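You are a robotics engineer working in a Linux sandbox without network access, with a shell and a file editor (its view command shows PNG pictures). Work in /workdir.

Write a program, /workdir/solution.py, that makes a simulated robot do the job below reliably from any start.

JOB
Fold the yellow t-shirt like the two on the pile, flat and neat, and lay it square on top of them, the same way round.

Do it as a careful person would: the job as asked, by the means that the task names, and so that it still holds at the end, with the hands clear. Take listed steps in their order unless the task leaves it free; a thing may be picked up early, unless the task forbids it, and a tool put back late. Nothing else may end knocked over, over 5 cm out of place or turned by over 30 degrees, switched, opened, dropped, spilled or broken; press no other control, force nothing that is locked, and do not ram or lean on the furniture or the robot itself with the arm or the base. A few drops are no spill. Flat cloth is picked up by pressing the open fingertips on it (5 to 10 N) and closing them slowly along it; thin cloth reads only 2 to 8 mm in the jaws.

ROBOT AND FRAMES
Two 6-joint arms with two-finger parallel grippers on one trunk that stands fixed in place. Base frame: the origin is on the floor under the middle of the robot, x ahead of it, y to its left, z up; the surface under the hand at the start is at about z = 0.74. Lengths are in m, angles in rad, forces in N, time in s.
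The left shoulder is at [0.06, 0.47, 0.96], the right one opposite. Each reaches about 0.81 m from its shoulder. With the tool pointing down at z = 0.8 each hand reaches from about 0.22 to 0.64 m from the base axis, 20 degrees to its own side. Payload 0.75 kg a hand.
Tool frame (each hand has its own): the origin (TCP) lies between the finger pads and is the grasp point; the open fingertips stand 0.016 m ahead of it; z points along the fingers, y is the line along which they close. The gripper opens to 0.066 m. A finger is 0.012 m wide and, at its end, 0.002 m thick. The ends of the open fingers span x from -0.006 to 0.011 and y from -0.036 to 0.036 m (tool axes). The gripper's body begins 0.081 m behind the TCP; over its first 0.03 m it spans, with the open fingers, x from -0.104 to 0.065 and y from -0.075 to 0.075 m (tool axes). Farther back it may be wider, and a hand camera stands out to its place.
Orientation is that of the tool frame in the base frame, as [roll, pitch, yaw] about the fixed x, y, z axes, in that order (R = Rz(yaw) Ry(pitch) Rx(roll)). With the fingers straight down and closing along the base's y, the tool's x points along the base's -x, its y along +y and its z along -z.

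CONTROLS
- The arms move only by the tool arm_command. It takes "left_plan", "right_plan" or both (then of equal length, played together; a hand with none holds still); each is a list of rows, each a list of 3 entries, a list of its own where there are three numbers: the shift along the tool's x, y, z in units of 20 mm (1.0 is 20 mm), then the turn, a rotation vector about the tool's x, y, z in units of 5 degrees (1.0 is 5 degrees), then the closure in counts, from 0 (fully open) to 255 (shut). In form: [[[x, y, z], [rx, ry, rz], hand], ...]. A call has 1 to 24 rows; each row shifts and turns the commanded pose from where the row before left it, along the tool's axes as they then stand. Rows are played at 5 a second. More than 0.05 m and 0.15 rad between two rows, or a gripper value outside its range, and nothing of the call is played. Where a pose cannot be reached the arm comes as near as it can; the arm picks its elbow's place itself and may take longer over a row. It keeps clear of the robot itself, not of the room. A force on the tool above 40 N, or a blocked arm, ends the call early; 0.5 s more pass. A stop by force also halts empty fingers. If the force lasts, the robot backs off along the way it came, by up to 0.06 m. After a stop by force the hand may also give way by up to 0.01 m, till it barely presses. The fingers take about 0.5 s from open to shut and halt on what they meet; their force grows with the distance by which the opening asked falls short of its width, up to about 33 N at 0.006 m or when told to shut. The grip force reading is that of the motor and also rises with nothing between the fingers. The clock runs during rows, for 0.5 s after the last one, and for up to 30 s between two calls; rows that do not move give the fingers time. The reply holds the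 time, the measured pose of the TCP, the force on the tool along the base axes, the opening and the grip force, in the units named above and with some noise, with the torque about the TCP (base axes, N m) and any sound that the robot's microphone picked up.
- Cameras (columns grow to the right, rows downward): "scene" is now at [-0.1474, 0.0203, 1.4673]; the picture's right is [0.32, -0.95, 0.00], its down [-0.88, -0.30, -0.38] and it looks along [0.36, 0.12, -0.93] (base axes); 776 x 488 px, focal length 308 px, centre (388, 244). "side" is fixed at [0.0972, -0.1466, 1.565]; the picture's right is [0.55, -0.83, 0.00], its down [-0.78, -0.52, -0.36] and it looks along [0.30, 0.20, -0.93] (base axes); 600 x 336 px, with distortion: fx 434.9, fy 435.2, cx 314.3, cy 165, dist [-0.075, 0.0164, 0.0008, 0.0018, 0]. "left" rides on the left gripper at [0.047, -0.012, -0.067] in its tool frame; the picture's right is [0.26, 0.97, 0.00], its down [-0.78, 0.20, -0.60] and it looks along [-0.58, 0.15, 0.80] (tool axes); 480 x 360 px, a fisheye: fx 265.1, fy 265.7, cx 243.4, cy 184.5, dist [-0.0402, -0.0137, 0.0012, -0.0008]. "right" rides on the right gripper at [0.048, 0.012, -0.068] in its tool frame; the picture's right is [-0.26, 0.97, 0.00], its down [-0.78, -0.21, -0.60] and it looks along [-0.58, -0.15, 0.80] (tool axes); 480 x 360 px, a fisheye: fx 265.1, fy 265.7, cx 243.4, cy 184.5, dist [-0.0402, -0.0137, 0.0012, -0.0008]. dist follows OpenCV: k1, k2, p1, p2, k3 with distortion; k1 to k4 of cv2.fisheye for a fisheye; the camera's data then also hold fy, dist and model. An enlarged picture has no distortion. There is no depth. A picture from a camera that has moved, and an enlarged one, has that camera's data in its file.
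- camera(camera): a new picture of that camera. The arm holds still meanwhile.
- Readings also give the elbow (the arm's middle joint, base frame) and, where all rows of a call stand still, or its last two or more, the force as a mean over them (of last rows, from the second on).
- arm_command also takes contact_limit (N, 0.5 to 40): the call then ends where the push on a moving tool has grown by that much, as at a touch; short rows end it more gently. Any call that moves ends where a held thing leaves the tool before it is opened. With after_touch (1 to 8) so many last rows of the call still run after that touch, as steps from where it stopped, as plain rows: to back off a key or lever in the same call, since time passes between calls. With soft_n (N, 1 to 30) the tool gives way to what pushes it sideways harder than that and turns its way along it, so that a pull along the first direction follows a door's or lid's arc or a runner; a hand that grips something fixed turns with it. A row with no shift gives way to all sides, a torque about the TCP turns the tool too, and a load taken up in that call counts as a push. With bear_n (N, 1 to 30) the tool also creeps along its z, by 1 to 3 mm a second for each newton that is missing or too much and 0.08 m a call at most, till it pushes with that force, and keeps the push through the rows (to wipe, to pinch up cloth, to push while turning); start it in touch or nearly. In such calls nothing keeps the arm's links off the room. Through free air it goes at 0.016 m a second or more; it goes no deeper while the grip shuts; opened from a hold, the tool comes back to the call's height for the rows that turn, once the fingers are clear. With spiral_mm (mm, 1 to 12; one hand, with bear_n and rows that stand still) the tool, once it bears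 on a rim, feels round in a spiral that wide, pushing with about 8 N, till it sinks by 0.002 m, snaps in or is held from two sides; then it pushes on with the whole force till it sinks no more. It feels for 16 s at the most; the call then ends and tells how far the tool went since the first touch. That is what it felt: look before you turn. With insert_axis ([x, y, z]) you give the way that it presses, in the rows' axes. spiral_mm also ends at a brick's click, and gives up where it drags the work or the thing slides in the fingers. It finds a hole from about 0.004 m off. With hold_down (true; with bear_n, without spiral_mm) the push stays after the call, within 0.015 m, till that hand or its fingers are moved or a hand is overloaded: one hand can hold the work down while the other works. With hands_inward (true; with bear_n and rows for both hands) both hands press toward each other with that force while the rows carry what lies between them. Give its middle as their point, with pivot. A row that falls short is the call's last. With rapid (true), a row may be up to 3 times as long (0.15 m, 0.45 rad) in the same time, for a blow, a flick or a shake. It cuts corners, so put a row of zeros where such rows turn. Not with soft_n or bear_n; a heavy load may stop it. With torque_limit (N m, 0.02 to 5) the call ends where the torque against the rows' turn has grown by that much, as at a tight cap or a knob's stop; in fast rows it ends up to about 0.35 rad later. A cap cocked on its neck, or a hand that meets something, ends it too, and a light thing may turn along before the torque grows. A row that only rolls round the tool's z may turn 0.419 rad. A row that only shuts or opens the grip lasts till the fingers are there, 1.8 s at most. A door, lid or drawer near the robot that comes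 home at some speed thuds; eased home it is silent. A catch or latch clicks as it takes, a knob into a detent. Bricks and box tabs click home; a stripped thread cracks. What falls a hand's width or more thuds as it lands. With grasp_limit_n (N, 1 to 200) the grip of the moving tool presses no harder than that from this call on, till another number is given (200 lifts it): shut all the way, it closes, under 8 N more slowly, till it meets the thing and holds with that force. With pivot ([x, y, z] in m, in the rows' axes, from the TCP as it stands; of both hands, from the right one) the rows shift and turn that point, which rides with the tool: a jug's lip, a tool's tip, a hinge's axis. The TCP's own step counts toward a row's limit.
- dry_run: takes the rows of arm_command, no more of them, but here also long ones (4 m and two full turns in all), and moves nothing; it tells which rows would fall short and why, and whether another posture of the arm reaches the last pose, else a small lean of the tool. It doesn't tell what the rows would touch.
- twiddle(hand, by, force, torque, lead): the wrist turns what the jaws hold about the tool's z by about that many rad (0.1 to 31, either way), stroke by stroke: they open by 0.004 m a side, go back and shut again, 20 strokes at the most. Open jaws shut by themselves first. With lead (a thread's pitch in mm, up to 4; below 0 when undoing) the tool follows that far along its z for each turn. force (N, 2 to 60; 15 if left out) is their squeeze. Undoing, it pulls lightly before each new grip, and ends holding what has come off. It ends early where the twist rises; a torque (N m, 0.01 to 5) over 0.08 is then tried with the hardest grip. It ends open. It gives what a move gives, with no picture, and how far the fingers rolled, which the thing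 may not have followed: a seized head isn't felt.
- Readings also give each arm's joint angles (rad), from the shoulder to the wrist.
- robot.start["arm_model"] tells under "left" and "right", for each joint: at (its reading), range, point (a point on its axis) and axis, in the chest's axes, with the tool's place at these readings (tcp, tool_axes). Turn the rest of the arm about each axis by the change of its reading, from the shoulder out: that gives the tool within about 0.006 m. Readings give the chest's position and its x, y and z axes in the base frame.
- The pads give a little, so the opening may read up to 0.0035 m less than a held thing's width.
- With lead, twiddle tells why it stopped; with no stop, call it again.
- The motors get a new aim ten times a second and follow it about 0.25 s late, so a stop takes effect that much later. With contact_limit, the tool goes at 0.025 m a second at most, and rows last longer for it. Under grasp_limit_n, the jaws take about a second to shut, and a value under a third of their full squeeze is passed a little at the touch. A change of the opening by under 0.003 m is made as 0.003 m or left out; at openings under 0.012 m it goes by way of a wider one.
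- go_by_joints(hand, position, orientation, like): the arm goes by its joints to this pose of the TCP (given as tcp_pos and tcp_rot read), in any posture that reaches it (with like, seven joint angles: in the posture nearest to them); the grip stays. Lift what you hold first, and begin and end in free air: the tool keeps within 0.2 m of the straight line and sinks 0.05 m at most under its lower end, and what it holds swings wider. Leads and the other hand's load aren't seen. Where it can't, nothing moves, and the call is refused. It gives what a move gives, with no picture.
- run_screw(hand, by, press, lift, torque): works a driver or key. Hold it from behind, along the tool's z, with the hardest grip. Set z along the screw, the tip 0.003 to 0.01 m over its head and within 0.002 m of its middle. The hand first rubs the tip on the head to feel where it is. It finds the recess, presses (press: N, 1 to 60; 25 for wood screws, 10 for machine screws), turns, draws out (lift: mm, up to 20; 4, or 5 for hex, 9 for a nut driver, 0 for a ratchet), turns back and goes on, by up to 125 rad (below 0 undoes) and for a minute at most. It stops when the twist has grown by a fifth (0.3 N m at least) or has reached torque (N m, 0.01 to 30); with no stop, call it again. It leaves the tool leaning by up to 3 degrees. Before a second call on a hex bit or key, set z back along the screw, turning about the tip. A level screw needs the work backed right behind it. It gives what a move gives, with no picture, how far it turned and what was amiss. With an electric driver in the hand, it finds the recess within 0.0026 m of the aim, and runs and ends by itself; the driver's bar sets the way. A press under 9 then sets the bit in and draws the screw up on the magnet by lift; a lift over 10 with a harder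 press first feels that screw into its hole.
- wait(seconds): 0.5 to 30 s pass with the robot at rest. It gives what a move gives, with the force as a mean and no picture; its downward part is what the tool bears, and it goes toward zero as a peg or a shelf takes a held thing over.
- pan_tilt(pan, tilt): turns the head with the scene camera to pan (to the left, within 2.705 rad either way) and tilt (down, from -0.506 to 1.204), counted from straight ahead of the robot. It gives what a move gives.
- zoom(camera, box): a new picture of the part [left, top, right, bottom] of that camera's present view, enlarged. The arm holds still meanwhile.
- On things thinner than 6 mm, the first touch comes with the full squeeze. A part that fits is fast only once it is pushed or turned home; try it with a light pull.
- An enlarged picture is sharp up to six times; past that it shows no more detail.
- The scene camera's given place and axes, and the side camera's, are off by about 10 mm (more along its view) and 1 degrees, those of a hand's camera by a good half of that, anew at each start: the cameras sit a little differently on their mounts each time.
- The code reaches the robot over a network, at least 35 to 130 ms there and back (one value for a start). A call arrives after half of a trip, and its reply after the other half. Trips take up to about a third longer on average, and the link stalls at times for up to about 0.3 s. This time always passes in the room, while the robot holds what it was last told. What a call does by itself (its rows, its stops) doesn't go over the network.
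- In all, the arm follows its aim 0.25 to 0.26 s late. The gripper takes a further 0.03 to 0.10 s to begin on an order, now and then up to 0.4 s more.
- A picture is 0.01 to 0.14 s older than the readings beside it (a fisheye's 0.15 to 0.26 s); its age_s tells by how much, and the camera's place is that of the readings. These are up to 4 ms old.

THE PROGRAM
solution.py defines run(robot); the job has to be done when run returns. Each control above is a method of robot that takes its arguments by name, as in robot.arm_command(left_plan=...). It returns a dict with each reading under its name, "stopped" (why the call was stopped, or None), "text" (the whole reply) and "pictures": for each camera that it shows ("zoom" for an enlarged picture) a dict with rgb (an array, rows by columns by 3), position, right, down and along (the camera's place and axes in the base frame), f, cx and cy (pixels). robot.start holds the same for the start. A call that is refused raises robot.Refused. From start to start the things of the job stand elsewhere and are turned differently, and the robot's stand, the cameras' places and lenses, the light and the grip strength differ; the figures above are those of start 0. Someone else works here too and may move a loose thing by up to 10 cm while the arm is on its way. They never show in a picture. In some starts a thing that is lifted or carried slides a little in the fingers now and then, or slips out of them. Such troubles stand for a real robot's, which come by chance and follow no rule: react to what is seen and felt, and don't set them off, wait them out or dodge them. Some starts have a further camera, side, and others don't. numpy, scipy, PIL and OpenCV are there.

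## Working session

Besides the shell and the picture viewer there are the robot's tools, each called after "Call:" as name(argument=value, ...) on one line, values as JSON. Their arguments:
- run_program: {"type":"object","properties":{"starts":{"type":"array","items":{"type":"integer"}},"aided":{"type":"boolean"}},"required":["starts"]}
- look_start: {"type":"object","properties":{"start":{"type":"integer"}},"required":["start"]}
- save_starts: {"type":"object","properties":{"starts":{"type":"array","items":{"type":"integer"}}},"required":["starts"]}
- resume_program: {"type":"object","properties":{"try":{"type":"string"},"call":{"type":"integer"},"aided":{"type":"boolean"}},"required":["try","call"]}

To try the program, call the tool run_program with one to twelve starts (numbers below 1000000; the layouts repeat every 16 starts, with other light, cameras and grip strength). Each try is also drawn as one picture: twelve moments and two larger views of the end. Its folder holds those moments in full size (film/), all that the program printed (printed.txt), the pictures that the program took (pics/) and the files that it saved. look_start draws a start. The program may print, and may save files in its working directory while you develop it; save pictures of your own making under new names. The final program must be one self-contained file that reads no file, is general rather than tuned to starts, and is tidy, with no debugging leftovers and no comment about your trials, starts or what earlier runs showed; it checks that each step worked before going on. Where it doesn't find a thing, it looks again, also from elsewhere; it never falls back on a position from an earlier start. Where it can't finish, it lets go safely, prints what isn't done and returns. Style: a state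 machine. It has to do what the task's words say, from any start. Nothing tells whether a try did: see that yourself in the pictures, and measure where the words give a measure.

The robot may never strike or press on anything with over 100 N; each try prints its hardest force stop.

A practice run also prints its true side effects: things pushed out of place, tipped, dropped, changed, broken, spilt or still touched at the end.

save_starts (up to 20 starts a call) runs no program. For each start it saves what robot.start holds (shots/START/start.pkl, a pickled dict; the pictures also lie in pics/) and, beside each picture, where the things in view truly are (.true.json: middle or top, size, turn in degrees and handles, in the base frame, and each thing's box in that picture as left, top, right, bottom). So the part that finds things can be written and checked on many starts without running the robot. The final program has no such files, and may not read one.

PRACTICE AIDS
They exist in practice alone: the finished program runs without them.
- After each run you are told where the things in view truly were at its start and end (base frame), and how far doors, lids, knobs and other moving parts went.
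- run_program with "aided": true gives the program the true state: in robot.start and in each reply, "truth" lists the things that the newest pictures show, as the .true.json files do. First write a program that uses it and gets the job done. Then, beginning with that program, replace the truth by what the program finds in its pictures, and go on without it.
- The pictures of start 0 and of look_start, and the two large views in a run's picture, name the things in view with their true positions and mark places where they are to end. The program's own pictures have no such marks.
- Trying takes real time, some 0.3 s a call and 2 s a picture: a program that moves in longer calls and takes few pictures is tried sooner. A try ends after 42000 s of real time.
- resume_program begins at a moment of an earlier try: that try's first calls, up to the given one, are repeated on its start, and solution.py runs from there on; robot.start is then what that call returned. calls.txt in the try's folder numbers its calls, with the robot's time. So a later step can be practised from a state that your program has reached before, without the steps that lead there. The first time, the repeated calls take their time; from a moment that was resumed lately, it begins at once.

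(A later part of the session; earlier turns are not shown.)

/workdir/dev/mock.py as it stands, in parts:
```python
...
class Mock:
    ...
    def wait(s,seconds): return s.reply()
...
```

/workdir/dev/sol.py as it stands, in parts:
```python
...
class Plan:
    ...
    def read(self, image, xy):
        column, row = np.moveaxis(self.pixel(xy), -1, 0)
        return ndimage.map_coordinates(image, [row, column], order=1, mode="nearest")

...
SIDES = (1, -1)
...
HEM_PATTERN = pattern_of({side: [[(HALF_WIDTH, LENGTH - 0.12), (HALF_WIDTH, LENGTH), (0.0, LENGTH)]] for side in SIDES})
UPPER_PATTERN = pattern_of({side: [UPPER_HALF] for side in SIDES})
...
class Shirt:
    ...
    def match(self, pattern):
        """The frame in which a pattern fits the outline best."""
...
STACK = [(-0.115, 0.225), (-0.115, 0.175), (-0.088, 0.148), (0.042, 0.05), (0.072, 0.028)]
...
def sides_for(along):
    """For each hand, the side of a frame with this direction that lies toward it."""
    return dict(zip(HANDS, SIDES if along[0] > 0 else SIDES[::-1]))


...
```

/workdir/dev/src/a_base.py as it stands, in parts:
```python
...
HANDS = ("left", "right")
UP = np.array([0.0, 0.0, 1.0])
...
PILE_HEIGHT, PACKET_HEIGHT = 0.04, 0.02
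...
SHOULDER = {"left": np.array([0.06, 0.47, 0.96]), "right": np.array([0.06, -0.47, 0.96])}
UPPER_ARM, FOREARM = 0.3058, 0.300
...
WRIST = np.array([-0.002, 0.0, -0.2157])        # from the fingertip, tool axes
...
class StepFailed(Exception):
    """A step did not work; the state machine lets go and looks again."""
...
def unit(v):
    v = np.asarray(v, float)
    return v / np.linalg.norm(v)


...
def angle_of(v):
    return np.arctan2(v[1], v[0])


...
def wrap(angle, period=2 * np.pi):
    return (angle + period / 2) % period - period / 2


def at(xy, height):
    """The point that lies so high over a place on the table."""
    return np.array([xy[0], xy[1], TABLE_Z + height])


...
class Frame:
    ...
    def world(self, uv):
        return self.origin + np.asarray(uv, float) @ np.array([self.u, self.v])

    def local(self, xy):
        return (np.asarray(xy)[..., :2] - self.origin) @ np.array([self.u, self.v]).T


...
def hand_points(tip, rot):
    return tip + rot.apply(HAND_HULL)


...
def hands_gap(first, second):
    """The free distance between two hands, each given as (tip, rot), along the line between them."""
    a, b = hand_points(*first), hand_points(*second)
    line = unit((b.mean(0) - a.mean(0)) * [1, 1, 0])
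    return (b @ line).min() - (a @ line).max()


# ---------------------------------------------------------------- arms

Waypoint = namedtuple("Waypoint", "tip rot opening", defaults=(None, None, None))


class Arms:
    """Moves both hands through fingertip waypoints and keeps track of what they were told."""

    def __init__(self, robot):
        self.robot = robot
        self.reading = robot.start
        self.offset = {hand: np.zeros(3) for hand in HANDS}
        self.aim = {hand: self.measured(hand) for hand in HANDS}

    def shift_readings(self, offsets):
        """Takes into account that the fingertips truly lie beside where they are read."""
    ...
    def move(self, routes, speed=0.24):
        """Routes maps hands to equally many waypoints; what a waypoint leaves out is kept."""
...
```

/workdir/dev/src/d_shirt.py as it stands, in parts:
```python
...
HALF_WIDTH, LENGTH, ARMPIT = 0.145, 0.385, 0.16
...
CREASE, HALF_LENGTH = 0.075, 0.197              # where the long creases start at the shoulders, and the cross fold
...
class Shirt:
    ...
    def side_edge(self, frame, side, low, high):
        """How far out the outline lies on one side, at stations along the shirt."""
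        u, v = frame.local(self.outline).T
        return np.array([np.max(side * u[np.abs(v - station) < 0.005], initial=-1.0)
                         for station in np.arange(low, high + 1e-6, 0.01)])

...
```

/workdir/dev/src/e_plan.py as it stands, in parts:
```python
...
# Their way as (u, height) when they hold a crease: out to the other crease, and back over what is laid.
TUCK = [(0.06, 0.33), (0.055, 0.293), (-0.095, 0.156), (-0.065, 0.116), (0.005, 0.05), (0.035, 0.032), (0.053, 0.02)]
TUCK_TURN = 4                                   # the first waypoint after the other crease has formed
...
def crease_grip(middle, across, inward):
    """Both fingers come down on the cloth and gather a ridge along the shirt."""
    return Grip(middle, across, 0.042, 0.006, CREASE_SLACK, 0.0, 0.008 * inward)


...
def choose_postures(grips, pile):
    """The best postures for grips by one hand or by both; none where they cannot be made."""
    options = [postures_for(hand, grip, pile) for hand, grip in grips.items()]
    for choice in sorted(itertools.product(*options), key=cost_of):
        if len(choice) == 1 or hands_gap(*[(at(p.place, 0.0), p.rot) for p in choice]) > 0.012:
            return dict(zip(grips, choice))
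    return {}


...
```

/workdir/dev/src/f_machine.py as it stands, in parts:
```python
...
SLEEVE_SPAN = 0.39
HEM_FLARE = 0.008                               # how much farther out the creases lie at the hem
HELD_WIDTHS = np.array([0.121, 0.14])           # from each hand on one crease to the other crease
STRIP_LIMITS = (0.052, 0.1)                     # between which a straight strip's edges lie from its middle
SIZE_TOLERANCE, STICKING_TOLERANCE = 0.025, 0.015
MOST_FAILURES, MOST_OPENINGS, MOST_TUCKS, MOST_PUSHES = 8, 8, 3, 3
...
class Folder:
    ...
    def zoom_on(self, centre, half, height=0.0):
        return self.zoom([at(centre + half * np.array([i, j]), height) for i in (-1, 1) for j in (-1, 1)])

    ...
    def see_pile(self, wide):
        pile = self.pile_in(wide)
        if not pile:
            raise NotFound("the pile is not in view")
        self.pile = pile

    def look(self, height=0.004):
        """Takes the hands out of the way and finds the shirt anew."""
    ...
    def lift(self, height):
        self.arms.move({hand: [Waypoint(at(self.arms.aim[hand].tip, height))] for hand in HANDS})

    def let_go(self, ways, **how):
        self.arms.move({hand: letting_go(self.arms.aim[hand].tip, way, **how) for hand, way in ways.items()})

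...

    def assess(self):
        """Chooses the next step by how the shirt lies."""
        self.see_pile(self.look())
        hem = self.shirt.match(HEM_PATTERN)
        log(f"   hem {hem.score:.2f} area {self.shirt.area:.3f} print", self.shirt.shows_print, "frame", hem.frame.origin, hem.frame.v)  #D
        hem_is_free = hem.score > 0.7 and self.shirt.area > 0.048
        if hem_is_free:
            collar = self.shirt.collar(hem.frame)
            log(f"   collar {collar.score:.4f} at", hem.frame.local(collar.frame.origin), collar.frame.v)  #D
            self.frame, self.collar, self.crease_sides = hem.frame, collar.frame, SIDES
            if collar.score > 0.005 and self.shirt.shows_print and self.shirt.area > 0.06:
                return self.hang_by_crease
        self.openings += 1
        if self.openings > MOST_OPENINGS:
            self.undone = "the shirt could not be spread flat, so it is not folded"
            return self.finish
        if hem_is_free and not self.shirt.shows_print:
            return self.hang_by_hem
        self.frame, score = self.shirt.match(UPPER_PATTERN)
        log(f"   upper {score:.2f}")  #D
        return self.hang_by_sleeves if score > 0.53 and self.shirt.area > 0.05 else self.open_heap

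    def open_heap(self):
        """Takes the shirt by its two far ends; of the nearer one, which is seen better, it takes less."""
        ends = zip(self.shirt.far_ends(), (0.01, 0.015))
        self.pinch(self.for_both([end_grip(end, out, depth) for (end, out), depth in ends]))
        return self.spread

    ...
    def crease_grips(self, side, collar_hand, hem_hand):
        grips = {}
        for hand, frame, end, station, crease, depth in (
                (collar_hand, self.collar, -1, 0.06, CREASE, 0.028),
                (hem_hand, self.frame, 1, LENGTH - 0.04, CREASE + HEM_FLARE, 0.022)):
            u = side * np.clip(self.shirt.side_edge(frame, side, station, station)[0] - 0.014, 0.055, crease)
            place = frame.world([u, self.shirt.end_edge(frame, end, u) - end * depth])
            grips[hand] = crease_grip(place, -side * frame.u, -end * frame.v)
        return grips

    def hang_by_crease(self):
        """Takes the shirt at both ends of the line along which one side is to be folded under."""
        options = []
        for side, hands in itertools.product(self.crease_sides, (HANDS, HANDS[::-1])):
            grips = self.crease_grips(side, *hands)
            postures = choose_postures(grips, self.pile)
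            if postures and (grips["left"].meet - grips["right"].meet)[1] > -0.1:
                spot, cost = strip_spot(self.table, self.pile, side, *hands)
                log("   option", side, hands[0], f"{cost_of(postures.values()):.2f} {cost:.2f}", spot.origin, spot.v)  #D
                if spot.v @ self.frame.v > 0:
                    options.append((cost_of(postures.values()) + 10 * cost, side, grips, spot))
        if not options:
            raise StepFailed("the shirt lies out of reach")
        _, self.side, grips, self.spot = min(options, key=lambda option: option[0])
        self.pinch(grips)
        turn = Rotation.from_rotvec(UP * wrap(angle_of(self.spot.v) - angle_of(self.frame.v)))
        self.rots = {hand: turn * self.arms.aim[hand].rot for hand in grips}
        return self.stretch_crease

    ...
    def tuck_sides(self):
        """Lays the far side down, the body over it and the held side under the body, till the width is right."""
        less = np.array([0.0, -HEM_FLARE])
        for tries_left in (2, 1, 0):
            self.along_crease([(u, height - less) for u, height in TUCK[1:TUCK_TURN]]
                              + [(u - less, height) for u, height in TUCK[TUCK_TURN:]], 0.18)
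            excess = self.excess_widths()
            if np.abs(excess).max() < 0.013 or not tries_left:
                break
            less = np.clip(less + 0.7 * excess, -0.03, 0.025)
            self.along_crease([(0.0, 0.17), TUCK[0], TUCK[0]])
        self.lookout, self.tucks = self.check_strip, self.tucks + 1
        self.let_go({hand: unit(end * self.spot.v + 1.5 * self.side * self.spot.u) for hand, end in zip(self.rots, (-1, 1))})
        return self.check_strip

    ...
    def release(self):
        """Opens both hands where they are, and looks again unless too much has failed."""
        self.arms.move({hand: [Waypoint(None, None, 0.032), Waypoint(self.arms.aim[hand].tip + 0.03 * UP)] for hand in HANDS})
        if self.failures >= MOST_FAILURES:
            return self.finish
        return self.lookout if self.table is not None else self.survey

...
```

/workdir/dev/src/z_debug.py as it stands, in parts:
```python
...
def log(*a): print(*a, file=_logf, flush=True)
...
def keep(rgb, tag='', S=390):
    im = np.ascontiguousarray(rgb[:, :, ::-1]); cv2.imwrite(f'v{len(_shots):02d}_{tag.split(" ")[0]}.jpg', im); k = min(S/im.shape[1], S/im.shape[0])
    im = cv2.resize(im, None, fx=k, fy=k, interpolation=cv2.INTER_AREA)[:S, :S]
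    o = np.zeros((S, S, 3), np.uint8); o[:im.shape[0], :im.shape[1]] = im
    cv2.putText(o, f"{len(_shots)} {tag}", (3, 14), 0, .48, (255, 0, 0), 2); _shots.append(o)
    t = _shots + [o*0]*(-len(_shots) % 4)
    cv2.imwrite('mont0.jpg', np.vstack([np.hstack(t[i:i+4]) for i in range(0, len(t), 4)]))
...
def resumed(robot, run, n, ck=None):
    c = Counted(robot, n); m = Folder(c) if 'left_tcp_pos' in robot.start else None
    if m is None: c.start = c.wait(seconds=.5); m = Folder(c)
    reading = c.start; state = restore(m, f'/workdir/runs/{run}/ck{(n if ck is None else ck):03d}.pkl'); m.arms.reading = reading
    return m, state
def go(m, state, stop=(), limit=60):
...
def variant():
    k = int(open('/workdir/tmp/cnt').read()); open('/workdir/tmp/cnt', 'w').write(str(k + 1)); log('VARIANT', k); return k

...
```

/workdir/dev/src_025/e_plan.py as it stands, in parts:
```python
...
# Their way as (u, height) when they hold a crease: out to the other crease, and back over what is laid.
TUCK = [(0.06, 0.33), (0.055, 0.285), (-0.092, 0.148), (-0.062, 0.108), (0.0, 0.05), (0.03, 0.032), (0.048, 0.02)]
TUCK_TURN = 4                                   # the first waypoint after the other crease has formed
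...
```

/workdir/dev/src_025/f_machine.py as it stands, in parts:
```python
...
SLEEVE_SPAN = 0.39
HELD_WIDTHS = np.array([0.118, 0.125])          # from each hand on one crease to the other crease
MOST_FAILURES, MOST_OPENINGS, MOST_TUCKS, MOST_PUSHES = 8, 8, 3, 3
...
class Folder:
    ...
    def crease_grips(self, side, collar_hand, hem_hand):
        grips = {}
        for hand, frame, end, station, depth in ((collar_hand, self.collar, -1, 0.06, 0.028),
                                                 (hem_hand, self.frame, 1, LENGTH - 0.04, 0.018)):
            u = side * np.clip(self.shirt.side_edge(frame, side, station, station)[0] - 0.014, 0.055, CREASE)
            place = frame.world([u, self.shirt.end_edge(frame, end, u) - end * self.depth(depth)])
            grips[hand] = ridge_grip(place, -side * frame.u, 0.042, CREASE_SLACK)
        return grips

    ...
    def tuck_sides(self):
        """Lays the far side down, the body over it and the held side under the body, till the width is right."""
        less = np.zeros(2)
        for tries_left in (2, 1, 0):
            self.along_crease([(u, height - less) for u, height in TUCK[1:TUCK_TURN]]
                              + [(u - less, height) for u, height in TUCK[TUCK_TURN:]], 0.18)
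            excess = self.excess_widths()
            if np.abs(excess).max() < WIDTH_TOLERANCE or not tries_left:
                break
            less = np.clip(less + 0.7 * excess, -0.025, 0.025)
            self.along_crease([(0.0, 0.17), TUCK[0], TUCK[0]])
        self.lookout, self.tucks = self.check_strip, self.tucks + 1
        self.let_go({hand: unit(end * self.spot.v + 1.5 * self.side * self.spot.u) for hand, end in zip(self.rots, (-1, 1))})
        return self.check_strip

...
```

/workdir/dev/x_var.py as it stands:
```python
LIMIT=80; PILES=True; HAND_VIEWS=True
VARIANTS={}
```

View /workdir/tmp/a.jpg

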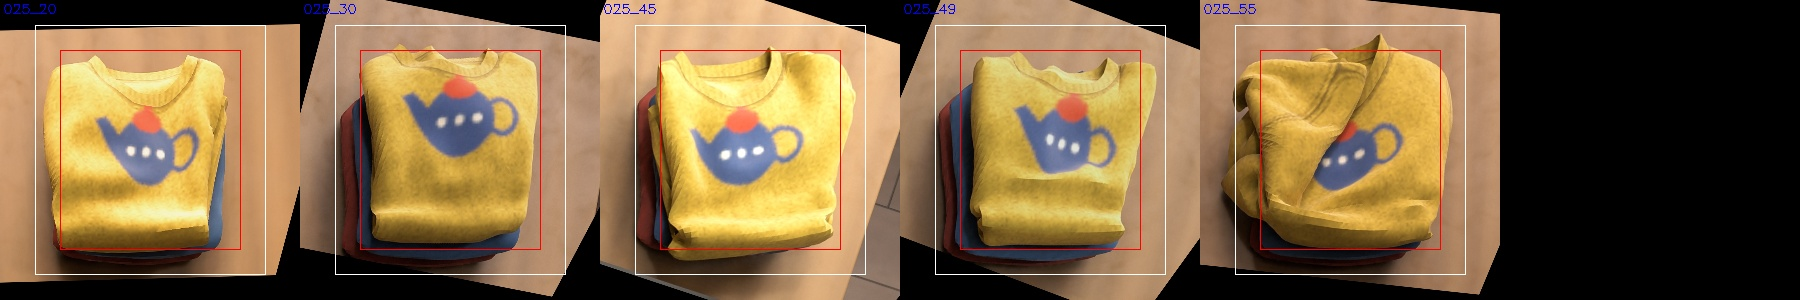

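```bash
cd /workdir; cp -r dev/src dev/src_026; python3 - <<'E'
import re
def sub(f,a,b,n=1):
    s=open(f).read(); assert s.count(a)>=1,(f,a); open(f,'w').write(s.replace(a,b))
A,D,E_,F='dev/src/a_base.py','dev/src/d_shirt.py','dev/src/e_plan.py','dev/src/f_machine.py'
sub(E_,"TUCK = [(0.06, 0.33), (0.055, 0.293), (-0.095, 0.156), (-0.065, 0.116), (0.005, 0.05), (0.035, 0.032), (0.053, 0.02)]",
 "TUCK = [(0.06, 0.33), (0.055, 0.285), (-0.092, 0.148), (-0.062, 0.108), (0.0, 0.05), (0.03, 0.032), (0.048, 0.02)]")
sub(F,"HEM_FLARE = 0.008                               # how much farther out the creases lie at the hem\n","")
sub(F,"np.array([0.121, 0.14]) ","np.array([0.118, 0.125])")
sub(F,"STRIP_LIMITS = (0.052, 0.1)  ","STRIP_LIMITS = (0.05, 0.088) ")
sub(F,"""        for hand, frame, end, station, crease, depth in (
                (collar_hand, self.collar, -1, 0.06, CREASE, 0.028),
                (hem_hand, self.frame, 1, LENGTH - 0.04, CREASE + HEM_FLARE, 0.022)):
            u = side * np.clip(self.shirt.side_edge(frame, side, station, station)[0] - 0.014, 0.055, crease)
""","""        for hand, frame, end, station, depth in ((collar_hand, self.collar, -1, 0.06, 0.028),
                                                 (hem_hand, self.frame, 1, LENGTH - 0.04, 0.022)):
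            u = side * np.clip(self.shirt.side_edge(frame, side, station, station)[0] - 0.014, 0.055, CREASE)
""")
sub(F,"less = np.array([0.0, -HEM_FLARE])","less = np.zeros(2)")
sub(E_,"0.0, 0.008 * inward)","0.0, 0.003 * inward)")
sub(A,'''    return (b @ line).min() - (a @ line).max()
''','''    return (b @ line).min() - (a @ line).max()


def forearm_points(hand, tip, rot):
    """Points on the forearm's axis, from the wrist to the elbow, which stands upward."""
    wrist = tip + rot.apply(WRIST)
    way = wrist - SHOULDER[hand]
    along = (UPPER_ARM ** 2 - FOREARM ** 2 + way @ way) / (2 * np.linalg.norm(way))
    rise = np.sqrt(max(UPPER_ARM ** 2 - along ** 2, 0))
    elbow = SHOULDER[hand] + along * unit(way) + rise * unit(UP - way * way[2] / (way @ way))
    return np.linspace(wrist, elbow, 16)


def forearms_gap(poses):
    """How near a forearm's axis comes to the other hand; poses maps both hands to (tip, rot)."""
    return min(cKDTree(forearm_points(one, *poses[one])).query(hand_points(*poses[other]))[0].min()
               for one, other in (HANDS, HANDS[::-1]))
''')
sub(E_,'''        if len(choice) == 1 or hands_gap(*[(at(p.place, 0.0), p.rot) for p in choice]) > 0.012:
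            return dict(zip(grips, choice))
''','''        poses = {hand: (at(posture.place, 0.0), posture.rot) for hand, posture in zip(grips, choice)}
        if hands_gap(*poses.values()) > 0.012 and forearms_gap(poses) > 0.064:
            return dict(zip(grips, choice))
''')
sub(E_,'"""The best postures for grips by one hand or by both; none where they cannot be made."""','"""The best postures for a grip by each hand that keep the arms apart; none where there are none."""')
E
grep -n "choose_postures\|self.pinch(" dev/src/*.py; sed -i 's/LIMIT=80; PILES=True; HAND_VIEWS=True/LIMIT=130/' dev/x_var.py; python3 dev/build.py lib dev/x_par.py; time python3 dev/mock.py 0 1 2 3 4 5 6 7 8 9 10 11 12 13 14 15 2>&1 | tail -40; cat dev/mock.py | head -80
```

```text
dev/src/e_plan.py:67:def choose_postures(grips, pile):
dev/src/f_machine.py:105:        rated = [(choose_postures(choice, self.pile), choice) for choice in choices]
dev/src/f_machine.py:113:        chosen = choose_postures(grips, self.pile)
dev/src/f_machine.py:258:        self.pinch(self.for_both([end_grip(end, out, depth) for (end, out), depth in ends]))
dev/src/f_machine.py:264:        self.pinch(self.for_both([edge_grip(end, self.shirt.way_out(end), 0.022) for end in ends]))
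dev/src/f_machine.py:292:        self.pinch(self.for_both([edge_grip(frame.world([side * HEM_GRIP, LENGTH]), frame.v, 0.022) for side in SIDES]))
dev/src/f_machine.py:319:            postures = choose_postures(grips, self.pile)
dev/src/f_machine.py:328:        self.pinch(grips)
dev/src/f_machine.py:403:        self.pinch(grips)
The shirt lies folded on the pile.
0 t=85 reach 0.0001 gap 0.008 assess hang_b stretc tuck_s check_ take_s lay_on check_ finish {} [0.65 0.1 ] [-1.  0.]
  shift [-0.031  0.111]
The shirt lies folded on the pile.
1 t=109 reach 0.0000 gap 0.007 assess hang_b stretc tuck_s check_ fetch_ check_ take_s lay_on check_ finish return finish {('pile', 'return_pile', 'right'): np.float64(0.012)} [0.65 0.06] [-1.  0.]
The shirt lies folded on the pile.
2 t=89 reach 0.0001 gap 0.003 assess hang_b stretc tuck_s check_ take_s lay_on check_ finish {} [0.67 0.13] [-1.  0.]
The shirt lies folded on the pile.
3 t=86 reach 0.0000 gap 0.008 assess hang_b stretc tuck_s check_ take_s lay_on check_ finish {} [0.65 0.1 ] [-1.  0.]
The shirt lies folded on the pile.
4 t=86 reach 0.0000 gap 0.007 assess hang_b stretc tuck_s check_ take_s lay_on check_ finish {('pile', 'open_heap', 'right'): np.float64(0.004)} [0.65 0.1 ] [-1.  0.]
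  shift [0.001 0.055]
The shirt lies folded on the pile.
5 t=107 reach 0.0000 gap 0.007 assess hang_b stretc tuck_s check_ fetch_ check_ take_s lay_on check_ finish return finish {('pile', 'return_pile', 'right'): np.float64(0.012)} [0.65 0.1 ] [-1.  0.]
The shirt lies folded on the pile.
6 t=86 reach 0.0002 gap 0.007 assess hang_b stretc tuck_s check_ take_s lay_on check_ finish {} [0.65 0.1 ] [-1.  0.]
  shift [0.021 0.269]
The shirt lies folded on the pile.
7 t=114 reach 0.0001 gap 0.007 assess hang_b stretc tuck_s check_ fetch_ check_ take_s lay_on check_ finish return finish {('pile', 'return_pile', 'right'): np.float64(0.01)} [0.65 0.07] [-1.  0.]
The shirt lies folded on the pile.
8 t=87 reach 0.0000 gap 0.007 assess hang_b stretc tuck_s check_ take_s lay_on check_ finish {} [0.65 0.11] [-1.  0.]
The shirt lies folded on the pile.
9 t=85 reach 0.0000 gap 0.008 assess hang_b stretc tuck_s check_ take_s lay_on check_ finish {('pile', 'open_heap', 'right'): np.float64(0.004)} [0.65 0.1 ] [-1.  0.]
open_heap failed: the shirt lies out of reach
10 t=12 reach 0.0482 gap 0.081  {} [0. 0.] [1. 0.]
  shift [0.014 0.063]
The shirt lies folded on the pile.
11 t=107 reach 0.0000 gap 0.008 assess hang_b stretc tuck_s check_ fetch_ check_ take_s lay_on check_ finish return finish {('pile', 'return_pile', 'right'): np.float64(0.012)} [0.65 0.1 ] [-1.  0.]
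  shift [-0.01   0.064]
The shirt lies folded on the pile.
12 t=108 reach 0.0003 gap 0.008 assess hang_b stretc tuck_s check_ fetch_ check_ take_s lay_on check_ finish return finish {('pile', 'return_pile', 'right'): np.float64(0.012)} [0.65 0.1 ] [-1.  0.]
The shirt lies folded on the pile.
13 t=85 reach 0.0000 gap 0.008 assess hang_b stretc tuck_s check_ take_s lay_on check_ finish {} [0.65 0.1 ] [-1.  0.]
The shirt lies folded on the pile.
14 t=86 reach 0.0000 gap 0.007 assess hang_b stretc tuck_s check_ take_s lay_on check_ finish {('pile', 'open_heap', 'right'): np.float64(0.013)} [0.65 0.1 ] [-1.  0.]
The shirt lies folded on the pile.
15 t=85 reach 0.0000 gap 0.007 assess hang_b stretc tuck_s check_ take_s lay_on check_ finish {('pile', 'open_heap', 'right'): np.float64(0.004)} [0.65 0.12] [-1.  0.]
"""kinematic mock: checks row limits, reach and python errors; the shirt is a polygon set by state"""
import sys; sys.path.insert(0,'/workdir/dev')
from off import *
import sol
HALF=np.array([(.025,.004),(.046,0),(.056,.011),(.14,.048),(.215,.1),(.18,.165),(.145,.165),(.145,.385)]); FOLD=np.array([(.025,.009),(.046,0),(.056,.013),(.07,.03),(.075,.385)])
CORN=np.vstack([HALF[:-1],[(.085,.385)]]); MIRROR=int(os.environ.get('MIRROR',0))
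def shape(a,b): return np.vstack([a,b[::-1]*[-1,1]])
UPS=np.array([(.025,.009),(.046,0),(.056,.013),(.13,.035),(.215,.04),(.19,.11),(.145,.11),(.145,.31)])
CAM=dict(position=np.array([-.119,0,1.493]),right=np.array([0,-1.,0]),down=np.array([-.7513,0,-.66]),along=np.array([.66,0,-.7513]),f=308.,cx=388.,cy=244.)
class Mock:
    class Refused(Exception): pass
    def __init__(s,n):
        s.table,s.pile,s.poly=pickle.load(open('layouts.pkl','rb'))[n]; s.h=.004; s.print=None; s.t=0
        s.p={h:np.array([.33,y,1.02]) for h,y in zip(HANDS,(.11,-.15))}; s.R={h:tool_rotation(0) for h in HANDS}; s.o={h:.066 for h in HANDS}; s.start=s.reply(); s.worst=1; s.gap=1; s.hit={}
    def reply(s,**k):
        r=dict(stopped=None,text='',time_s=round(s.t,1),**k)
        for h in HANDS: r.update({h+'_tcp_pos':s.p[h].copy(),h+'_tcp_rot':s.R[h].as_euler('xyz'),h+'_opening':max(s.o[h],.003),h+'_ft_force':[0,0,0]})
        return r
    def pan_tilt(s,**k): return s.reply()
    def wait(s,seconds): return s.reply()
    def arm_command(s,**k):
        plans={h:k[h+'_plan'] for h in HANDS if h+'_plan' in k}; n=len(list(plans.values())[0]); assert n<=24 and all(len(p)==n for p in plans.values()); s.t+=.2*n+.6; m=3 if k.get('rapid') else 1
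        for i in range(n):
            for h,p in plans.items():
                d,w,g=p[i]; assert np.linalg.norm(d)*.02<=.05*m and np.linalg.norm(w)*np.radians(5)<=.15*m and 0<=g<=255,(d,w,g)
                s.p[h]=s.p[h]+s.R[h].apply(d)*.02; s.R[h]=s.R[h]*Rotation.from_rotvec(np.array(w)*np.radians(5)); s.o[h]=.066*(1-g/255)
                s.worst=min(s.worst,reach_margin(h,s.tip(h),s.R[h]))
                H=hand_points(s.tip(h),s.R[h]); box=Box(s.pile,[1,0]).corners()
                for name,d in(('deck',np.minimum(DECK_X-H[:,0],DECK_Z-H[:,2]).max()),('table',(TABLE_Z-H[:,2]).max()),('pile',np.minimum(depth_in(box,H),TABLE_Z+.045-H[:,2]).max())):
                    if d>0: s.hit[name,s.state,h]=round(max(s.hit.get((name,s.state,h),0),d),3)
            s.gap=min(s.gap,hands_gap(*[(s.tip(h),s.R[h]) for h in HANDS]))
        return s.reply()
    def tip(s,h): return s.p[h]+s.R[h].apply(FINGERTIP)
    def render(s,c):
        c=dict(c,rgb=np.full((488,776,3),(70,50,45),np.uint8)); v=View(c)
        def fill(P,col): cv2.fillPoly(c['rgb'],[np.round(v.pixel(P)*16).astype(np.int32)],col,cv2.LINE_AA,4)
        fill([at(p,0) for p in s.table],(200,155,110)); fill([at(p,.03) for p in s.pile],(90,125,175)); B=Box(s.pile,[-1,0]).frame; fill([at(B.world([.04*np.cos(a),-.085+.04*np.sin(a)]),.03) for a in np.linspace(0,np.pi,9)],(70,100,150)); fill([at(p,s.h) for p in s.poly],(215,180,55))
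        if s.print is not None: fill([at(s.print+.02*heading(a),s.h) for a in range(6)],(50,60,130))
        for h in HANDS:
            if s.o[h]<.001 and s.state=='survey': fill(s.tip(h)+s.R[h].apply([[0,0,0],[0,.04,-.07],[0,-.04,-.07]]),(40,40,40))
        return c
    def camera(s,camera): return s.reply(pictures={'scene':s.render(CAM)})
    def zoom(s,camera,box):
        k=min(776/(box[2]-box[0]),488/(box[3]-box[1])); return s.reply(pictures={'zoom':s.render(dict(CAM,f=308*k,cx=388+(388-(box[0]+box[2])/2)*k,cy=244+(244-(box[1]+box[3])/2)*k))})
def play(n):
    r=Mock(n); r.state=None; seq=[]
    def ck(m,state):
        prev,new=r.state,state.__name__; r.state=m.state_name=new; seq.append(new); log('STATE',new,r.t)
        if new=='recover': raise KeyboardInterrupt
        if new=='tuck_sides': m.span=.35
        if prev=='lay_open':
            f=Frame(m.spot.world([0,.06]),-m.spot.v); H=HALF.copy(); H[-1,1]=.27
            r.poly=f.world(shape(H,H)); r.print=None if MIRROR else f.world([0,.08])
        if prev=='hang_by_hem': r.poly=m.spot.world(shape(HALF,HALF)); r.print=m.spot.world([0,.08])
        if prev=='stretch_crease': r.f=m.spot; r.poly=r.f.world(shape(FOLD,FOLD)); r.print=r.f.world([0,.08])
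        if new=='fetch_pile': r.home=r.pile; r.pile=r.pile+fetching_shift(m.table,m.pile); print('  shift',fetching_shift(m.table,m.pile))
        if prev=='lay_on_pile': r.poly=r.pile; r.h=.05; r.print=r.pile.mean(0)
    push=Folder.push_pile
    def pushing(m,goal):
        push(m,goal)
        if r.state=='return_pile': r.pile=r.poly=r.home; r.print=r.pile.mean(0)
    Folder.push_pile=pushing
    sol.checkpoint=ck; c=Counted(r)
    try: Folder(c).run()
    except KeyboardInterrupt: pass
    Folder.push_pile=push
    print(n,f't={r.t:.0f} reach {r.worst:.4f} gap {r.gap:.3f}',' '.join(x[:6] for x in seq[5:]),r.hit, np.round(getattr(r,'f',Frame([0,0],[1,0])).origin,2),np.round(getattr(r,'f',Frame([0,0],[1,0])).v,2))
if __name__=='__main__':
    sol.keep=lambda *a,**k:None
    Folder.excess_widths=lambda m:np.zeros(2)
    for a in sys.argv[1:]:
        if '=' in a: k,v=a.split('='); setattr(sol,k,eval(v) if v[0] in 'TF0123456789.' else v)
        else: open('log.txt','a').write(f'=== {a}\n'); play(int(a))
real	0m31.405s
user	0m36.913s
sys	0m0.894s
```

```bash
cd /workdir; for d in runs/025_* runs/026_*; do echo "== $d $(grep -h 'pinch' $d/log.txt | sed -n 2p | cut -c1-0)"; grep -h "   held\|   strip\|   edge\|packet edges\|TRUE on" $d/log.txt | cut -c1-230; done 2>/dev/null | head -150
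```

```text
== runs/025_start20 
   held [0.054 0.051] [-0.056 -0.071] [0.11  0.122]
   strip [0.14  0.367] [0.656 0.101] [-1.    -0.009] ends 0.017 0.377
   edge [60. 62. 65. 68. 62. 64. 66. 67. 69. 72.]
   edge [54. 57. 62. 64. 68. 70. 70. 70. 69. 70.]
   strip collar 0.011091375416644412 [0.002 0.001] print [-0.008  0.093]
   held [0.054 0.052] [-0.068 -0.068] [0.122 0.12 ]
   strip [0.144 0.369] [0.634 0.097] [-1.     0.009] ends 0.024 0.388
   edge [69. 70. 71. 71. 72. 72. 72. 72. 71. 70.]
   edge [67. 69. 70. 71. 72. 73. 72. 71. 70. 68.]
   strip collar 0.010838677465251021 [-0.003  0.01 ] print [0.012 0.11 ]
   TRUE on pile: corners [[56.0, 103.0], [73.0, -69.0], [-101.0, -75.0], [-91.0, 100.0]] centre [-18.  15.] neck [ -8. -84.] own [[-51.0, -58.0], [23.0, -64.0], [-68.0, -41.0], [-14.0, -16.0]] top 0.82 pile [0.399, -0.245, 0.77] -
   packet edges L [101. 104. 105. 105. 103.  99.  98.  95.] R [75. 78. 78. 73. 69. 65. 61. 58.] ends [[-95, -81, -92], [97, 97, 88]] print [-8. -2.]
== runs/025_start30 
   held [0.058 0.053] [-0.046 -0.065] [0.103 0.119]
   held [0.065 0.057] [-0.048 -0.071] [0.114 0.129]
   strip [0.147 0.378] [0.623 0.086] [-1.     0.026] ends 0.014 0.387
   edge [69. 70. 70. 69. 69. 70. 71. 72. 73. 75.]
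   edge [66. 67. 69. 68. 68. 71. 73. 74. 73. 72.]
   strip collar 0.00799454534888511 [0.016 0.007] print [-0.003  0.094]
   TRUE on pile: corners [[-75.0, 86.0], [67.0, 84.0], [89.0, -90.0], [-80.0, -94.0]] centre [-2. -1.] neck [  -2. -101.] own [[-35.0, -74.0], [66.0, -48.0], [-32.0, -63.0], [33.0, -41.0]] top 0.821 pile [0.442, -0.251, 0.77] -81.
   packet edges L [87. 82. 79. 76. 76. 77. 78. 75.] R [88. 89. 87. 85. 84. 82. 80. 76.] ends [[-101, -94, -102], [87, 89, 78]] print [  6. -32.]
== runs/025_start45 
   held [0.051 0.054] [-0.062 -0.08 ] [0.113 0.134]
   strip [0.146 0.385] [0.651 0.094] [-0.999  0.035] ends 0.016 0.386
   edge [78. 69. 69. 69. 70. 71. 72. 72. 73. 72.]
   edge [68. 70. 71. 73. 73. 73. 73. 73. 74. 73.]
   strip collar 0.009727037214915657 [-0.008  0.001] print [-0.017  0.102]
   TRUE on pile: corners [[-78.0, 99.0], [74.0, 91.0], [97.0, -61.0], [-94.0, -77.0]] centre [-1. 15.] neck [-23. -88.] own [[-58.0, -55.0], [57.0, -37.0], [13.0, -52.0], [33.0, -14.0]] top 0.819 pile [0.348, -0.272, 0.77] -72.0
   packet edges L [90. 96. 98. 95. 93. 88. 85. 80.] R [105. 107. 104.  98.  92.  88.  89.  84.] ends [[-97, -93, -102], [109, 102, 92]] print [-9.  2.]
== runs/025_start49 
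   held [0.051 0.054] [-0.052 -0.068] [0.104 0.122]
   held [0.06  0.054] [-0.049 -0.084] [0.109 0.138]
   strip [0.146 0.391] [0.639 0.083] [-0.999  0.044] ends 0.019 0.400
   edge [68. 69. 68. 67. 67. 68. 69. 69. 71. 73.]
   edge [62. 66. 69. 70. 70. 72. 72. 73. 72. 68.]
   strip collar 0.01035323262575277 [-0.007  0.001] print [-0.007  0.101]
   strip [0.146 0.391] [0.639 0.083] [-0.999  0.044] ends 0.019 0.400
   edge [68. 69. 68. 67. 67. 68. 69. 70. 71. 73.]
   edge [62. 66. 68. 70. 70. 72. 72. 73. 73. 68.]
   strip collar 0.010334586320115247 [-0.007  0.001] print [-0.007  0.101]
   packet edges L [74. 76. 76. 75. 74. 75. 78. 70.] R [108. 105.  99.  92.  88.  81.  76.  75.] ends [[-97, -85, -95], [92, 91, 88]] print [ 11. -13.]
   TRUE on pile: corners [[-71.0, 85.0], [62.0, 95.0], [89.0, -69.0], [-68.0, -86.0]] centre [2. 8.] neck [ 12. -84.] own [[-8.0, -48.0], [74.0, -72.0], [-37.0, -57.0], [9.0, -37.0]] top 0.82 pile [0.511, -0.322, 0.77] -74.0
== runs/025_start55 
   held [-0.044 -0.043] [0.085 0.085] [0.129 0.128]
   strip [0.153 0.388] [0.662 0.081] [-0.999 -0.044] ends 0.020 0.398
   edge [70. 73. 74. 77. 78. 77. 76. 72. 71. 68.]
   edge [77. 78. 77. 77. 74. 73. 74. 73. 73. 75.]
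   strip collar 0.012082972103504517 [-0.01  0.  ] print [-0.013  0.112]
   strip [0.153 0.388] [0.662 0.081] [-0.999 -0.044] ends 0.020 0.398
   edge [70. 73. 74. 77. 78. 77. 76. 72. 71. 68.]
   edge [77. 78. 77. 77. 74. 73. 73. 73. 74. 75.]
   strip collar 0.01211855034547939 [-0.01  0.  ] print [-0.013  0.112]
   TRUE on pile: corners [[-83.0, 79.0], [81.0, 90.0], [109.0, -72.0], [-99.0, -88.0]] centre [-6.  1.] neck [ -20. -101.] own [[-90.0, -49.0], [49.0, -59.0], [40.0, -78.0], [-104.0, -69.0]] top 0.826 pile [0.41, -0.181, 0.77] -85
   packet edges L [113. 115. 114. 119. 121. 126. 117.  88.] R [ 98. 101. 102. 100.  96.  95.  92.  86.] ends [[-93, -105, -100], [89, 95, 89]] print [-1.  8.]
   TRUE on pile: corners [[-83.0, 77.0], [81.0, 91.0], [109.0, -72.0], [-97.0, -89.0]] centre [-5.  1.] neck [ -19. -102.] own [[-92.0, -51.0], [49.0, -59.0], [40.0, -78.0], [-105.0, -70.0]] top 0.826 pile [0.458, -0.461, 0.77] -7
== runs/025_start60 
== runs/026_start60 
   held [0.059 0.065] [-0.056 -0.056] [0.115 0.121]
   held [0.063 0.078] [-0.066 -0.066] [0.129 0.144]
   strip [0.17  0.392] [0.648 0.094] [-0.999 -0.052] ends 0.018 0.405
   edge [79. 80. 81. 81. 84. 85. 85. 85. 86. 88.]
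   edge [67. 74. 79. 83. 85. 89. 89. 83. 75. 67.]
   strip collar 0.009788037616384629 [0.017 0.003] print [0.006 0.118]
   strip [0.17  0.392] [0.648 0.094] [-0.999 -0.052] ends 0.018 0.405
   edge [79. 80. 81. 81. 84. 85. 85. 85. 86. 88.]
   edge [67. 74. 79. 83. 85. 89. 88. 83. 75. 66.]
   strip collar 0.008997670674606943 [0.015 0.003] print [0.006 0.118]
   TRUE on pile: corners [[-92.0, 83.0], [86.0, 81.0], [103.0, -85.0], [-85.0, -95.0]] centre [ -7. -12.] neck [  -1. -118.] own [[-85.0, -95.0], [15.0, -84.0], [61.0, -91.0], [-53.0, -40.0]] top 0.822 pile [0.421, -0.223, 0.77] -
   packet edges L [104. 118. 123. 121. 115. 109. 105.  99.] R [102. 100.  98.  96.  98.  99.  97.  90.] ends [[-107, -132, -111], [85, 86, 79]] print [15.  6.]
   TRUE on pile: corners [[-92.0, 83.0], [87.0, 80.0], [102.0, -86.0], [-86.0, -93.0]] centre [ -7. -12.] neck [  -3. -120.] own [[-86.0, -93.0], [16.0, -84.0], [62.0, -91.0], [-55.0, -41.0]] top 0.821 pile [0.451, -0.305, 0.77] -
== runs/026_start64 
   held [0.061 0.068] [-0.064 -0.072] [0.125 0.141]
   strip [0.166 0.383] [0.655 0.087] [-1.     0.009] ends 0.021 0.393
   edge [78. 79. 82. 83. 84. 83. 82. 81. 79. 78.]
   edge [76. 79. 80. 81. 84. 85. 83. 82. 80. 80.]
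   strip collar 0.009749134630805803 [0.007 0.005] print [-0.014  0.106]
   TRUE on pile: corners [[80.0, 94.0], [115.0, -70.0], [-84.0, -89.0], [-85.0, 89.0]] centre [8. 5.] neck [ -5. -92.] own [[-64.0, -85.0], [101.0, -61.0], [43.0, -58.0], [24.0, -35.0]] top 0.816 pile [0.355, -0.245, 0.77] -97.0
   packet edges L [93. 95. 94. 92. 91. 89. 88. 85.] R [109. 116. 117. 115. 109. 100.  99.  91.] ends [[-109, -92, -94], [96, 101, 91]] print [ -5. -12.]
== runs/026_start66 
   held [0.062 0.065] [-0.07 -0.07] [0.132 0.135]
   strip [0.159 0.367] [0.676 0.124] [-1.    -0.009] ends 0.012 0.374
   edge [75. 76. 76. 77. 79. 79. 79. 80. 80. 81.]
   edge [72. 75. 75. 77. 79. 80. 80. 79. 78. 77.]
   strip collar 0.007316201619581183 [0.015 0.002] print [-0.005  0.095]
   packet edges L [103. 115. 117. 115. 110. 105. 101.  99.] R [76. 78. 97. 95. 89. 78. 77. 79.] ends [[-86, -95, -93], [101, 100, 87]] print [-19. -21.]
== runs/026_start67 
   held [0.059 0.064] [-0.056 -0.079] [0.114 0.143]
   strip [0.156 0.372] [0.648 0.094] [-1.     0.009] ends 0.021 0.383
   edge [65. 68. 72. 72. 72. 75. 77. 78. 78. 77.]
   edge [66. 69. 68. 69. 72. 76. 79. 77. 78. 76.]
   strip collar 0.010324741582695453 [-0.007  0.004] print [-0.008  0.094]
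   TRUE on pile: corners [[-85.0, 89.0], [74.0, 91.0], [77.0, -89.0], [-109.0, -75.0]] centre [-7.  8.] neck [-26. -89.] own [[-86.0, -72.0], [54.0, -59.0], [-20.0, -66.0], [27.0, -37.0]] top 0.816 pile [0.345, -0.295, 0.77] -80.0
   packet edges L [103. 105. 104. 101.  97.  95.  91.  87.] R [88. 89. 87. 84. 83. 79. 81. 83.] ends [[-88, -94, -100], [92, 96, 89]] print [-12.  -9.]
== runs/026_start69 
   held [0.054 0.065] [-0.078 -0.085] [0.132 0.15 ]
   strip [0.166 0.379] [0.622 0.105] [-0.999 -0.035] ends 0.014 0.388
   edge [75. 77. 78. 79. 79. 80. 81. 82. 83. 84.]
   edge [74. 76. 77. 78. 81. 82. 82. 81. 82. 83.]
   strip collar 0.00942095496531983 [0.016 0.001] print [0.002 0.097]
   strip [0.166 0.38 ] [0.623 0.102] [-1.    -0.026] ends 0.014 0.389
   edge [72. 75. 75. 77. 77. 79. 80. 81. 83. 84.]
   edge [76. 78. 79. 80. 82. 82. 82. 83. 83. 83.]
   strip collar 0.009471500437620295 [0.013 0.002] print [-0.001  0.098]
   TRUE on pile: corners [[-82.0, 84.0], [85.0, 88.0], [122.0, -85.0], [-90.0, -86.0]] centre [ 9. -2.] neck [   4. -105.] own [[-65.0, -74.0], [96.0, -68.0], [42.0, -81.0], [20.0, -32.0]] top 0.816 pile [0.394, -0.223, 0.77] -82.
   packet edges L [ 94. 103.  97.  93.  90.  89.  88.  86.] R [120. 119. 119. 114. 109. 104.  99.  94.] ends [[-102, -100, -110], [89, 92, 87]] print [  9. -15.]
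   TRUE on pile: corners [[-81.0, 86.0], [86.0, 88.0], [121.0, -86.0], [-91.0, -85.0]] centre [10. -2.] neck [   3. -104.] own [[-65.0, -73.0], [95.0, -69.0], [41.0, -82.0], [19.0, -31.0]] top 0.816 pile [0.402, -0.282, 0.77] -88.
== runs/026_start70 
   held [0.058 0.066] [-0.057 -0.081] [0.115 0.146]
   strip [0.159 0.366] [0.647 0.1  ] [-1.    -0.009] ends 0.013 0.372
   edge [68. 69. 70. 70. 71. 74. 76. 79. 80. 81.]
   edge [64. 66. 68. 71. 74. 76. 76. 78. 80. 82.]
   strip collar 0.008339084694987273 [0.003 0.   ] print [-0.005  0.088]
   TRUE on pile: corners [[79.0, 89.0], [87.0, -94.0], [-94.0, -91.0], [-76.0, 96.0]] centre [-1.  7.] neck [ -13. -102.] own [[-32.0, -53.0], [67.0, -41.0], [-34.0, -50.0], [-5.0, -35.0]] top 0.815 pile [0.401, -0.189, 0.77] -105
   packet edges L [95. 93. 91. 87. 85. 83. 84. 80.] R [ 81.  98. 101.  98.  94.  89.  84.  81.] ends [[-99, -91, -102], [93, 98, 89]] print [-11. -25.]
== runs/026_start71 
== runs/026_start72 
   held [0.058 0.064] [-0.043 -0.055] [0.101 0.118]
   held [0.075 0.079] [-0.045 -0.067] [0.12  0.146]
   strip [0.163 0.375] [0.648 0.09 ] [-1.     0.009] ends 0.019 0.388
   edge [74. 76. 77. 79. 78. 77. 77. 79. 81. 82.]
   edge [75. 73. 67. 70. 73. 78. 81. 82. 79. 79.]
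   strip collar 0.010447172301197188 [0.    0.003] print [0.009 0.096]
   packet edges L [94. 94. 88. 86. 86. 86. 84. 85.] R [ 97. 112. 111. 106.  99.  88.  79.  73.] ends [[-106, -99, -107], [87, 89, 90]] print [  6. -18.]
== runs/026_start73 
   held [0.061 0.066] [-0.045 -0.073] [0.105 0.138]
   held [0.072 0.068] [-0.047 -0.072] [0.119 0.139]
   strip [0.155 0.37 ] [0.655 0.091] [-1.    -0.009] ends 0.010 0.378
   edge [68. 72. 73. 73. 74. 76. 78. 77. 78. 79.]
   edge [64. 66. 68. 69. 71. 73. 74. 75. 76. 78.]
   strip collar 0.009364237250745776 [0.009 0.   ] print [0.003 0.097]
   TRUE on pile: corners [[-74.0, 94.0], [63.0, 99.0], [105.0, -77.0], [-77.0, -90.0]] centre [4. 8.] neck [   6. -100.] own [[-46.0, -62.0], [91.0, -61.0], [-6.0, -62.0], [30.0, -21.0]] top 0.82 pile [0.375, -0.293, 0.77] -79.0
   packet edges L [86. 87. 84. 86. 85. 84. 84. 79.] R [116. 114. 109. 101.  93.  90.  83.  77.] ends [[-101, -97, -106], [92, 94, 91]] print [  6. -16.]
== runs/026_start75 
   held [0.059 0.068] [-0.065 -0.079] [0.124 0.147]
   strip [0.156 0.371] [0.636 0.094] [-1.     0.017] ends 0.015 0.384
   edge [76. 77. 78. 77. 78. 78. 79. 78. 78. 76.]
   edge [79. 75. 70. 74. 75. 76. 77. 77. 77. 77.]
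   strip collar 0.007171762070979241 [0.002 0.004] print [0.001 0.097]
   strip [0.156 0.371] [0.636 0.094] [-1.     0.017] ends 0.015 0.384
   edge [76. 78. 78. 77. 78. 78. 79. 78. 77. 76.]
   edge [79. 75. 70. 74. 76. 76. 77. 77. 77. 77.]
   strip collar 0.00714922276364488 [0.001 0.004] print [0.001 0.097]
   TRUE on pile: corners [[77.0, 94.0], [90.0, -87.0], [-99.0, -81.0], [-79.0, 95.0]] centre [1. 6.] neck [  15. -103.] own [[-68.0, -65.0], [39.0, -56.0], [-1.0, -63.0], [-4.0, -45.0]] top 0.818 pile [0.366, -0.174, 0.77] -100.0
   packet edges L [96. 99. 95. 91. 88. 84. 83. 79.] R [100. 102. 100.  95.  93.  89.  86.  82.] ends [[-101, -99, -102], [92, 97, 89]] print [  7. -15.]
   TRUE on pile: corners [[77.0, 95.0], [91.0, -87.0], [-98.0, -81.0], [-79.0, 95.0]] centre [0. 6.] neck [  16. -103.] own [[-67.0, -66.0], [39.0, -55.0], [-0.0, -63.0], [-4.0, -44.0]] top 0.818 pile [0.348, -0.284, 0.77] -104.0
== runs/026_start78 
== runs/026_start79 
   held [0.058 0.066] [-0.061 -0.082] [0.119 0.149]
   strip [0.164 0.372] [0.651 0.103] [-1.  0.] ends 0.018 0.383
```

```bash
cd /workdir; python3 - <<'E'
def sub(f,a,b,n=1):
    s=open(f).read(); assert s.count(a)>=1,(f,a); open(f,'w').write(s.replace(a,b))
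F='dev/src/f_machine.py'
sub(F,'''        """Opens both hands where they are, and looks again unless too much has failed."""
        self.arms.move({hand: [Waypoint(None, None, 0.032), Waypoint(self.arms.aim[hand].tip + 0.03 * UP)] for hand in HANDS})
''','''        """Opens both hands, takes them up and apart, and looks again unless too much has failed."""
        self.arms.move({hand: [Waypoint(None, None, 0.032), Waypoint(self.arms.aim[hand].tip + [0.0, 0.025 * side, 0.03])]
                        for hand, side in zip(HANDS, SIDES)})
''')
sub(F,'''                return self.hang_by_crease
        self.openings += 1
''','''                return self.hang_by_crease
        return self.hang_by_hem if hem_is_free and not self.shirt.shows_print and self.may_open() else self.reopen

    def reopen(self):
        self.openings += 1
''')
E
cp dev/src_026/f_machine.py tmp/f_026.py; python3 - <<'E'
def sub(f,a,b,n=1):
    s=open(f).read(); assert s.count(a)>=1,(f,a); open(f,'w').write(s.replace(a,b))
F='/workdir/dev/src/f_machine.py'
s=open(F).read()
i=s.index('    def assess(self):'); j=s.index('    def open_heap(self):')
s=s[:i]+'''    def assess(self):
        """Sees whether the shirt lies open and face up, with its hem and collar free."""
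        self.see_pile(self.look())
        hem = self.shirt.match(HEM_PATTERN)
        log(f"   hem {hem.score:.2f} area {self.shirt.area:.3f} print", self.shirt.shows_print, "frame", hem.frame.origin, hem.frame.v)  #D
        self.frame = hem.frame if hem.score > 0.7 and self.shirt.area > 0.048 else None
        if self.frame:
            collar = self.shirt.collar(hem.frame)
            log(f"   collar {collar.score:.4f} at", hem.frame.local(collar.frame.origin), collar.frame.v)  #D
            self.collar, self.crease_sides = collar.frame, SIDES
            if collar.score > 0.005 and self.shirt.shows_print and self.shirt.area > 0.06:
                return self.hang_by_crease
        return self.choose_opening

    def choose_opening(self):
        """Chooses where to take a shirt that does not lie open."""
        self.openings += 1
        if self.openings > MOST_OPENINGS:
            self.undone = "the shirt could not be spread flat, so it is not folded"
            return self.finish
        if self.frame and not self.shirt.shows_print:
            return self.hang_by_hem
        self.frame, score = self.shirt.match(UPPER_PATTERN)
        log(f"   upper {score:.2f}")  #D
        return self.hang_by_sleeves if score > 0.53 and self.shirt.area > 0.05 else self.open_heap

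'''+s[j:]
s=s.replace('''        if not options:
            raise StepFailed("the shirt lies out of reach")
''','''        if not options:
            return self.choose_opening
''')
open(F,'w').write(s)
E
cat > dev/x_e.py <<'E'
def run(robot):
    m,s=resumed(robot,'025_start45',50); k=variant()
    try:
        A=m.arms; pile=m.pile.frame
        turn = Rotation.from_rotvec(UP * wrap(angle_of(pile.v) - angle_of(m.frame.v)))
        laying = {hand: [Waypoint(at(pile.world([side * m.span / 2, v]), PILE_HEIGHT + height), turn * A.aim[hand].rot)
                         for v, height in STACK] for hand, side in sides_for(pile.v).items()}
        if k==0:
            A.move({h:[Waypoint(at(A.aim[h].tip,.25))]+laying[h] for h in HANDS})
        if k==1:
            m.lift(.27); keep(m.zoom_on(m.frame.world([0, .2]), 0.14, 0.17).rgb, "packet")
            m.robot.wait(seconds=4); keep(m.zoom_on(m.frame.world([0, .2]), 0.14, 0.17).rgb, "packet")
            A.move({h:laying[h][:1] for h in HANDS}); A.move({h:laying[h][1:] for h in HANDS},.15)
        keep(m.zoom_on(pile.origin, 0.15, 0.06).rgb, "laid")
        m.let_go({hand: side * pile.u for hand, side in sides_for(pile.v).items()}, sweep=0.045, opening=0.03)
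        go(m,m.check_pile,(),20)
    except Exception:
        import traceback; log(traceback.format_exc())
E
echo 0 > tmp/cnt; python3 dev/build.py dev dev/x_par.py dev/x_e.py; grep -n "STATE" runs/025_start45/log.txt | tail -4; sed -n 45,55p runs/025_start45/calls.txt | cut -c1-150
```

```text
67:STATE take_strip call=46 t=56.1 real=858
72:STATE lay_on_pile call=50 t=63.4 real=948
80:STATE check_pile call=59 t=72.9 real=1156
87:STATE finish call=62 t=76.6 real=1166
45 56.2 s zoom
46 56.4 s zoom
47 59.8 s arm_command
48 59.9 s zoom
49 61.0 s arm_command
50 63.4 s arm_command
51 65.0 s arm_command
52 65.0 s zoom
53 65.1 s zoom
54 65.2 s zoom
55 67.8 s arm_command
```

Call:
resume_program(try="025_start45", call=50, aided=true)

```text
start 45: the program ran to its end; ended at 76 s after 7 calls; force stops 0; side effects: none; picture: runs/027_start45/film.png
truly, at the start (base frame, m): yellow t-shirt middle [0.327, 0.021, 0.763], its own corners (two of the hem, then the upper outer ends) [[0.236, 0.013, 0.742], [0.298, -0.055, 0.755], [0.37, -0.074, 0.752], [0.305, 0.126, 0.741]], the middle of its top edge [0.429, -0.027, 0.755], 24% lying open; folded blue t-shirt middle [0.348, -0.272, 0.77], turned -72.0 degrees; folded red t-shirt middle [0.351, -0.261, 0.75], turned -75.0 degrees
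truly, at the end (base frame, m): yellow t-shirt middle [0.331, -0.277, 0.794], its own corners (two of the hem, then the upper outer ends) [[0.376, -0.182, 0.786], [0.409, -0.315, 0.79], [0.406, -0.267, 0.784], [0.376, -0.302, 0.786]], the middle of its top edge [0.416, -0.215, 0.782], 29% lying open; folded blue t-shirt middle [0.348, -0.272, 0.77], turned -72.0 degrees; folded red t-shirt middle [0.351, -0.261, 0.75], turned -75.0 degrees
Not done: the folded shirt does not lie square on the pile.
```

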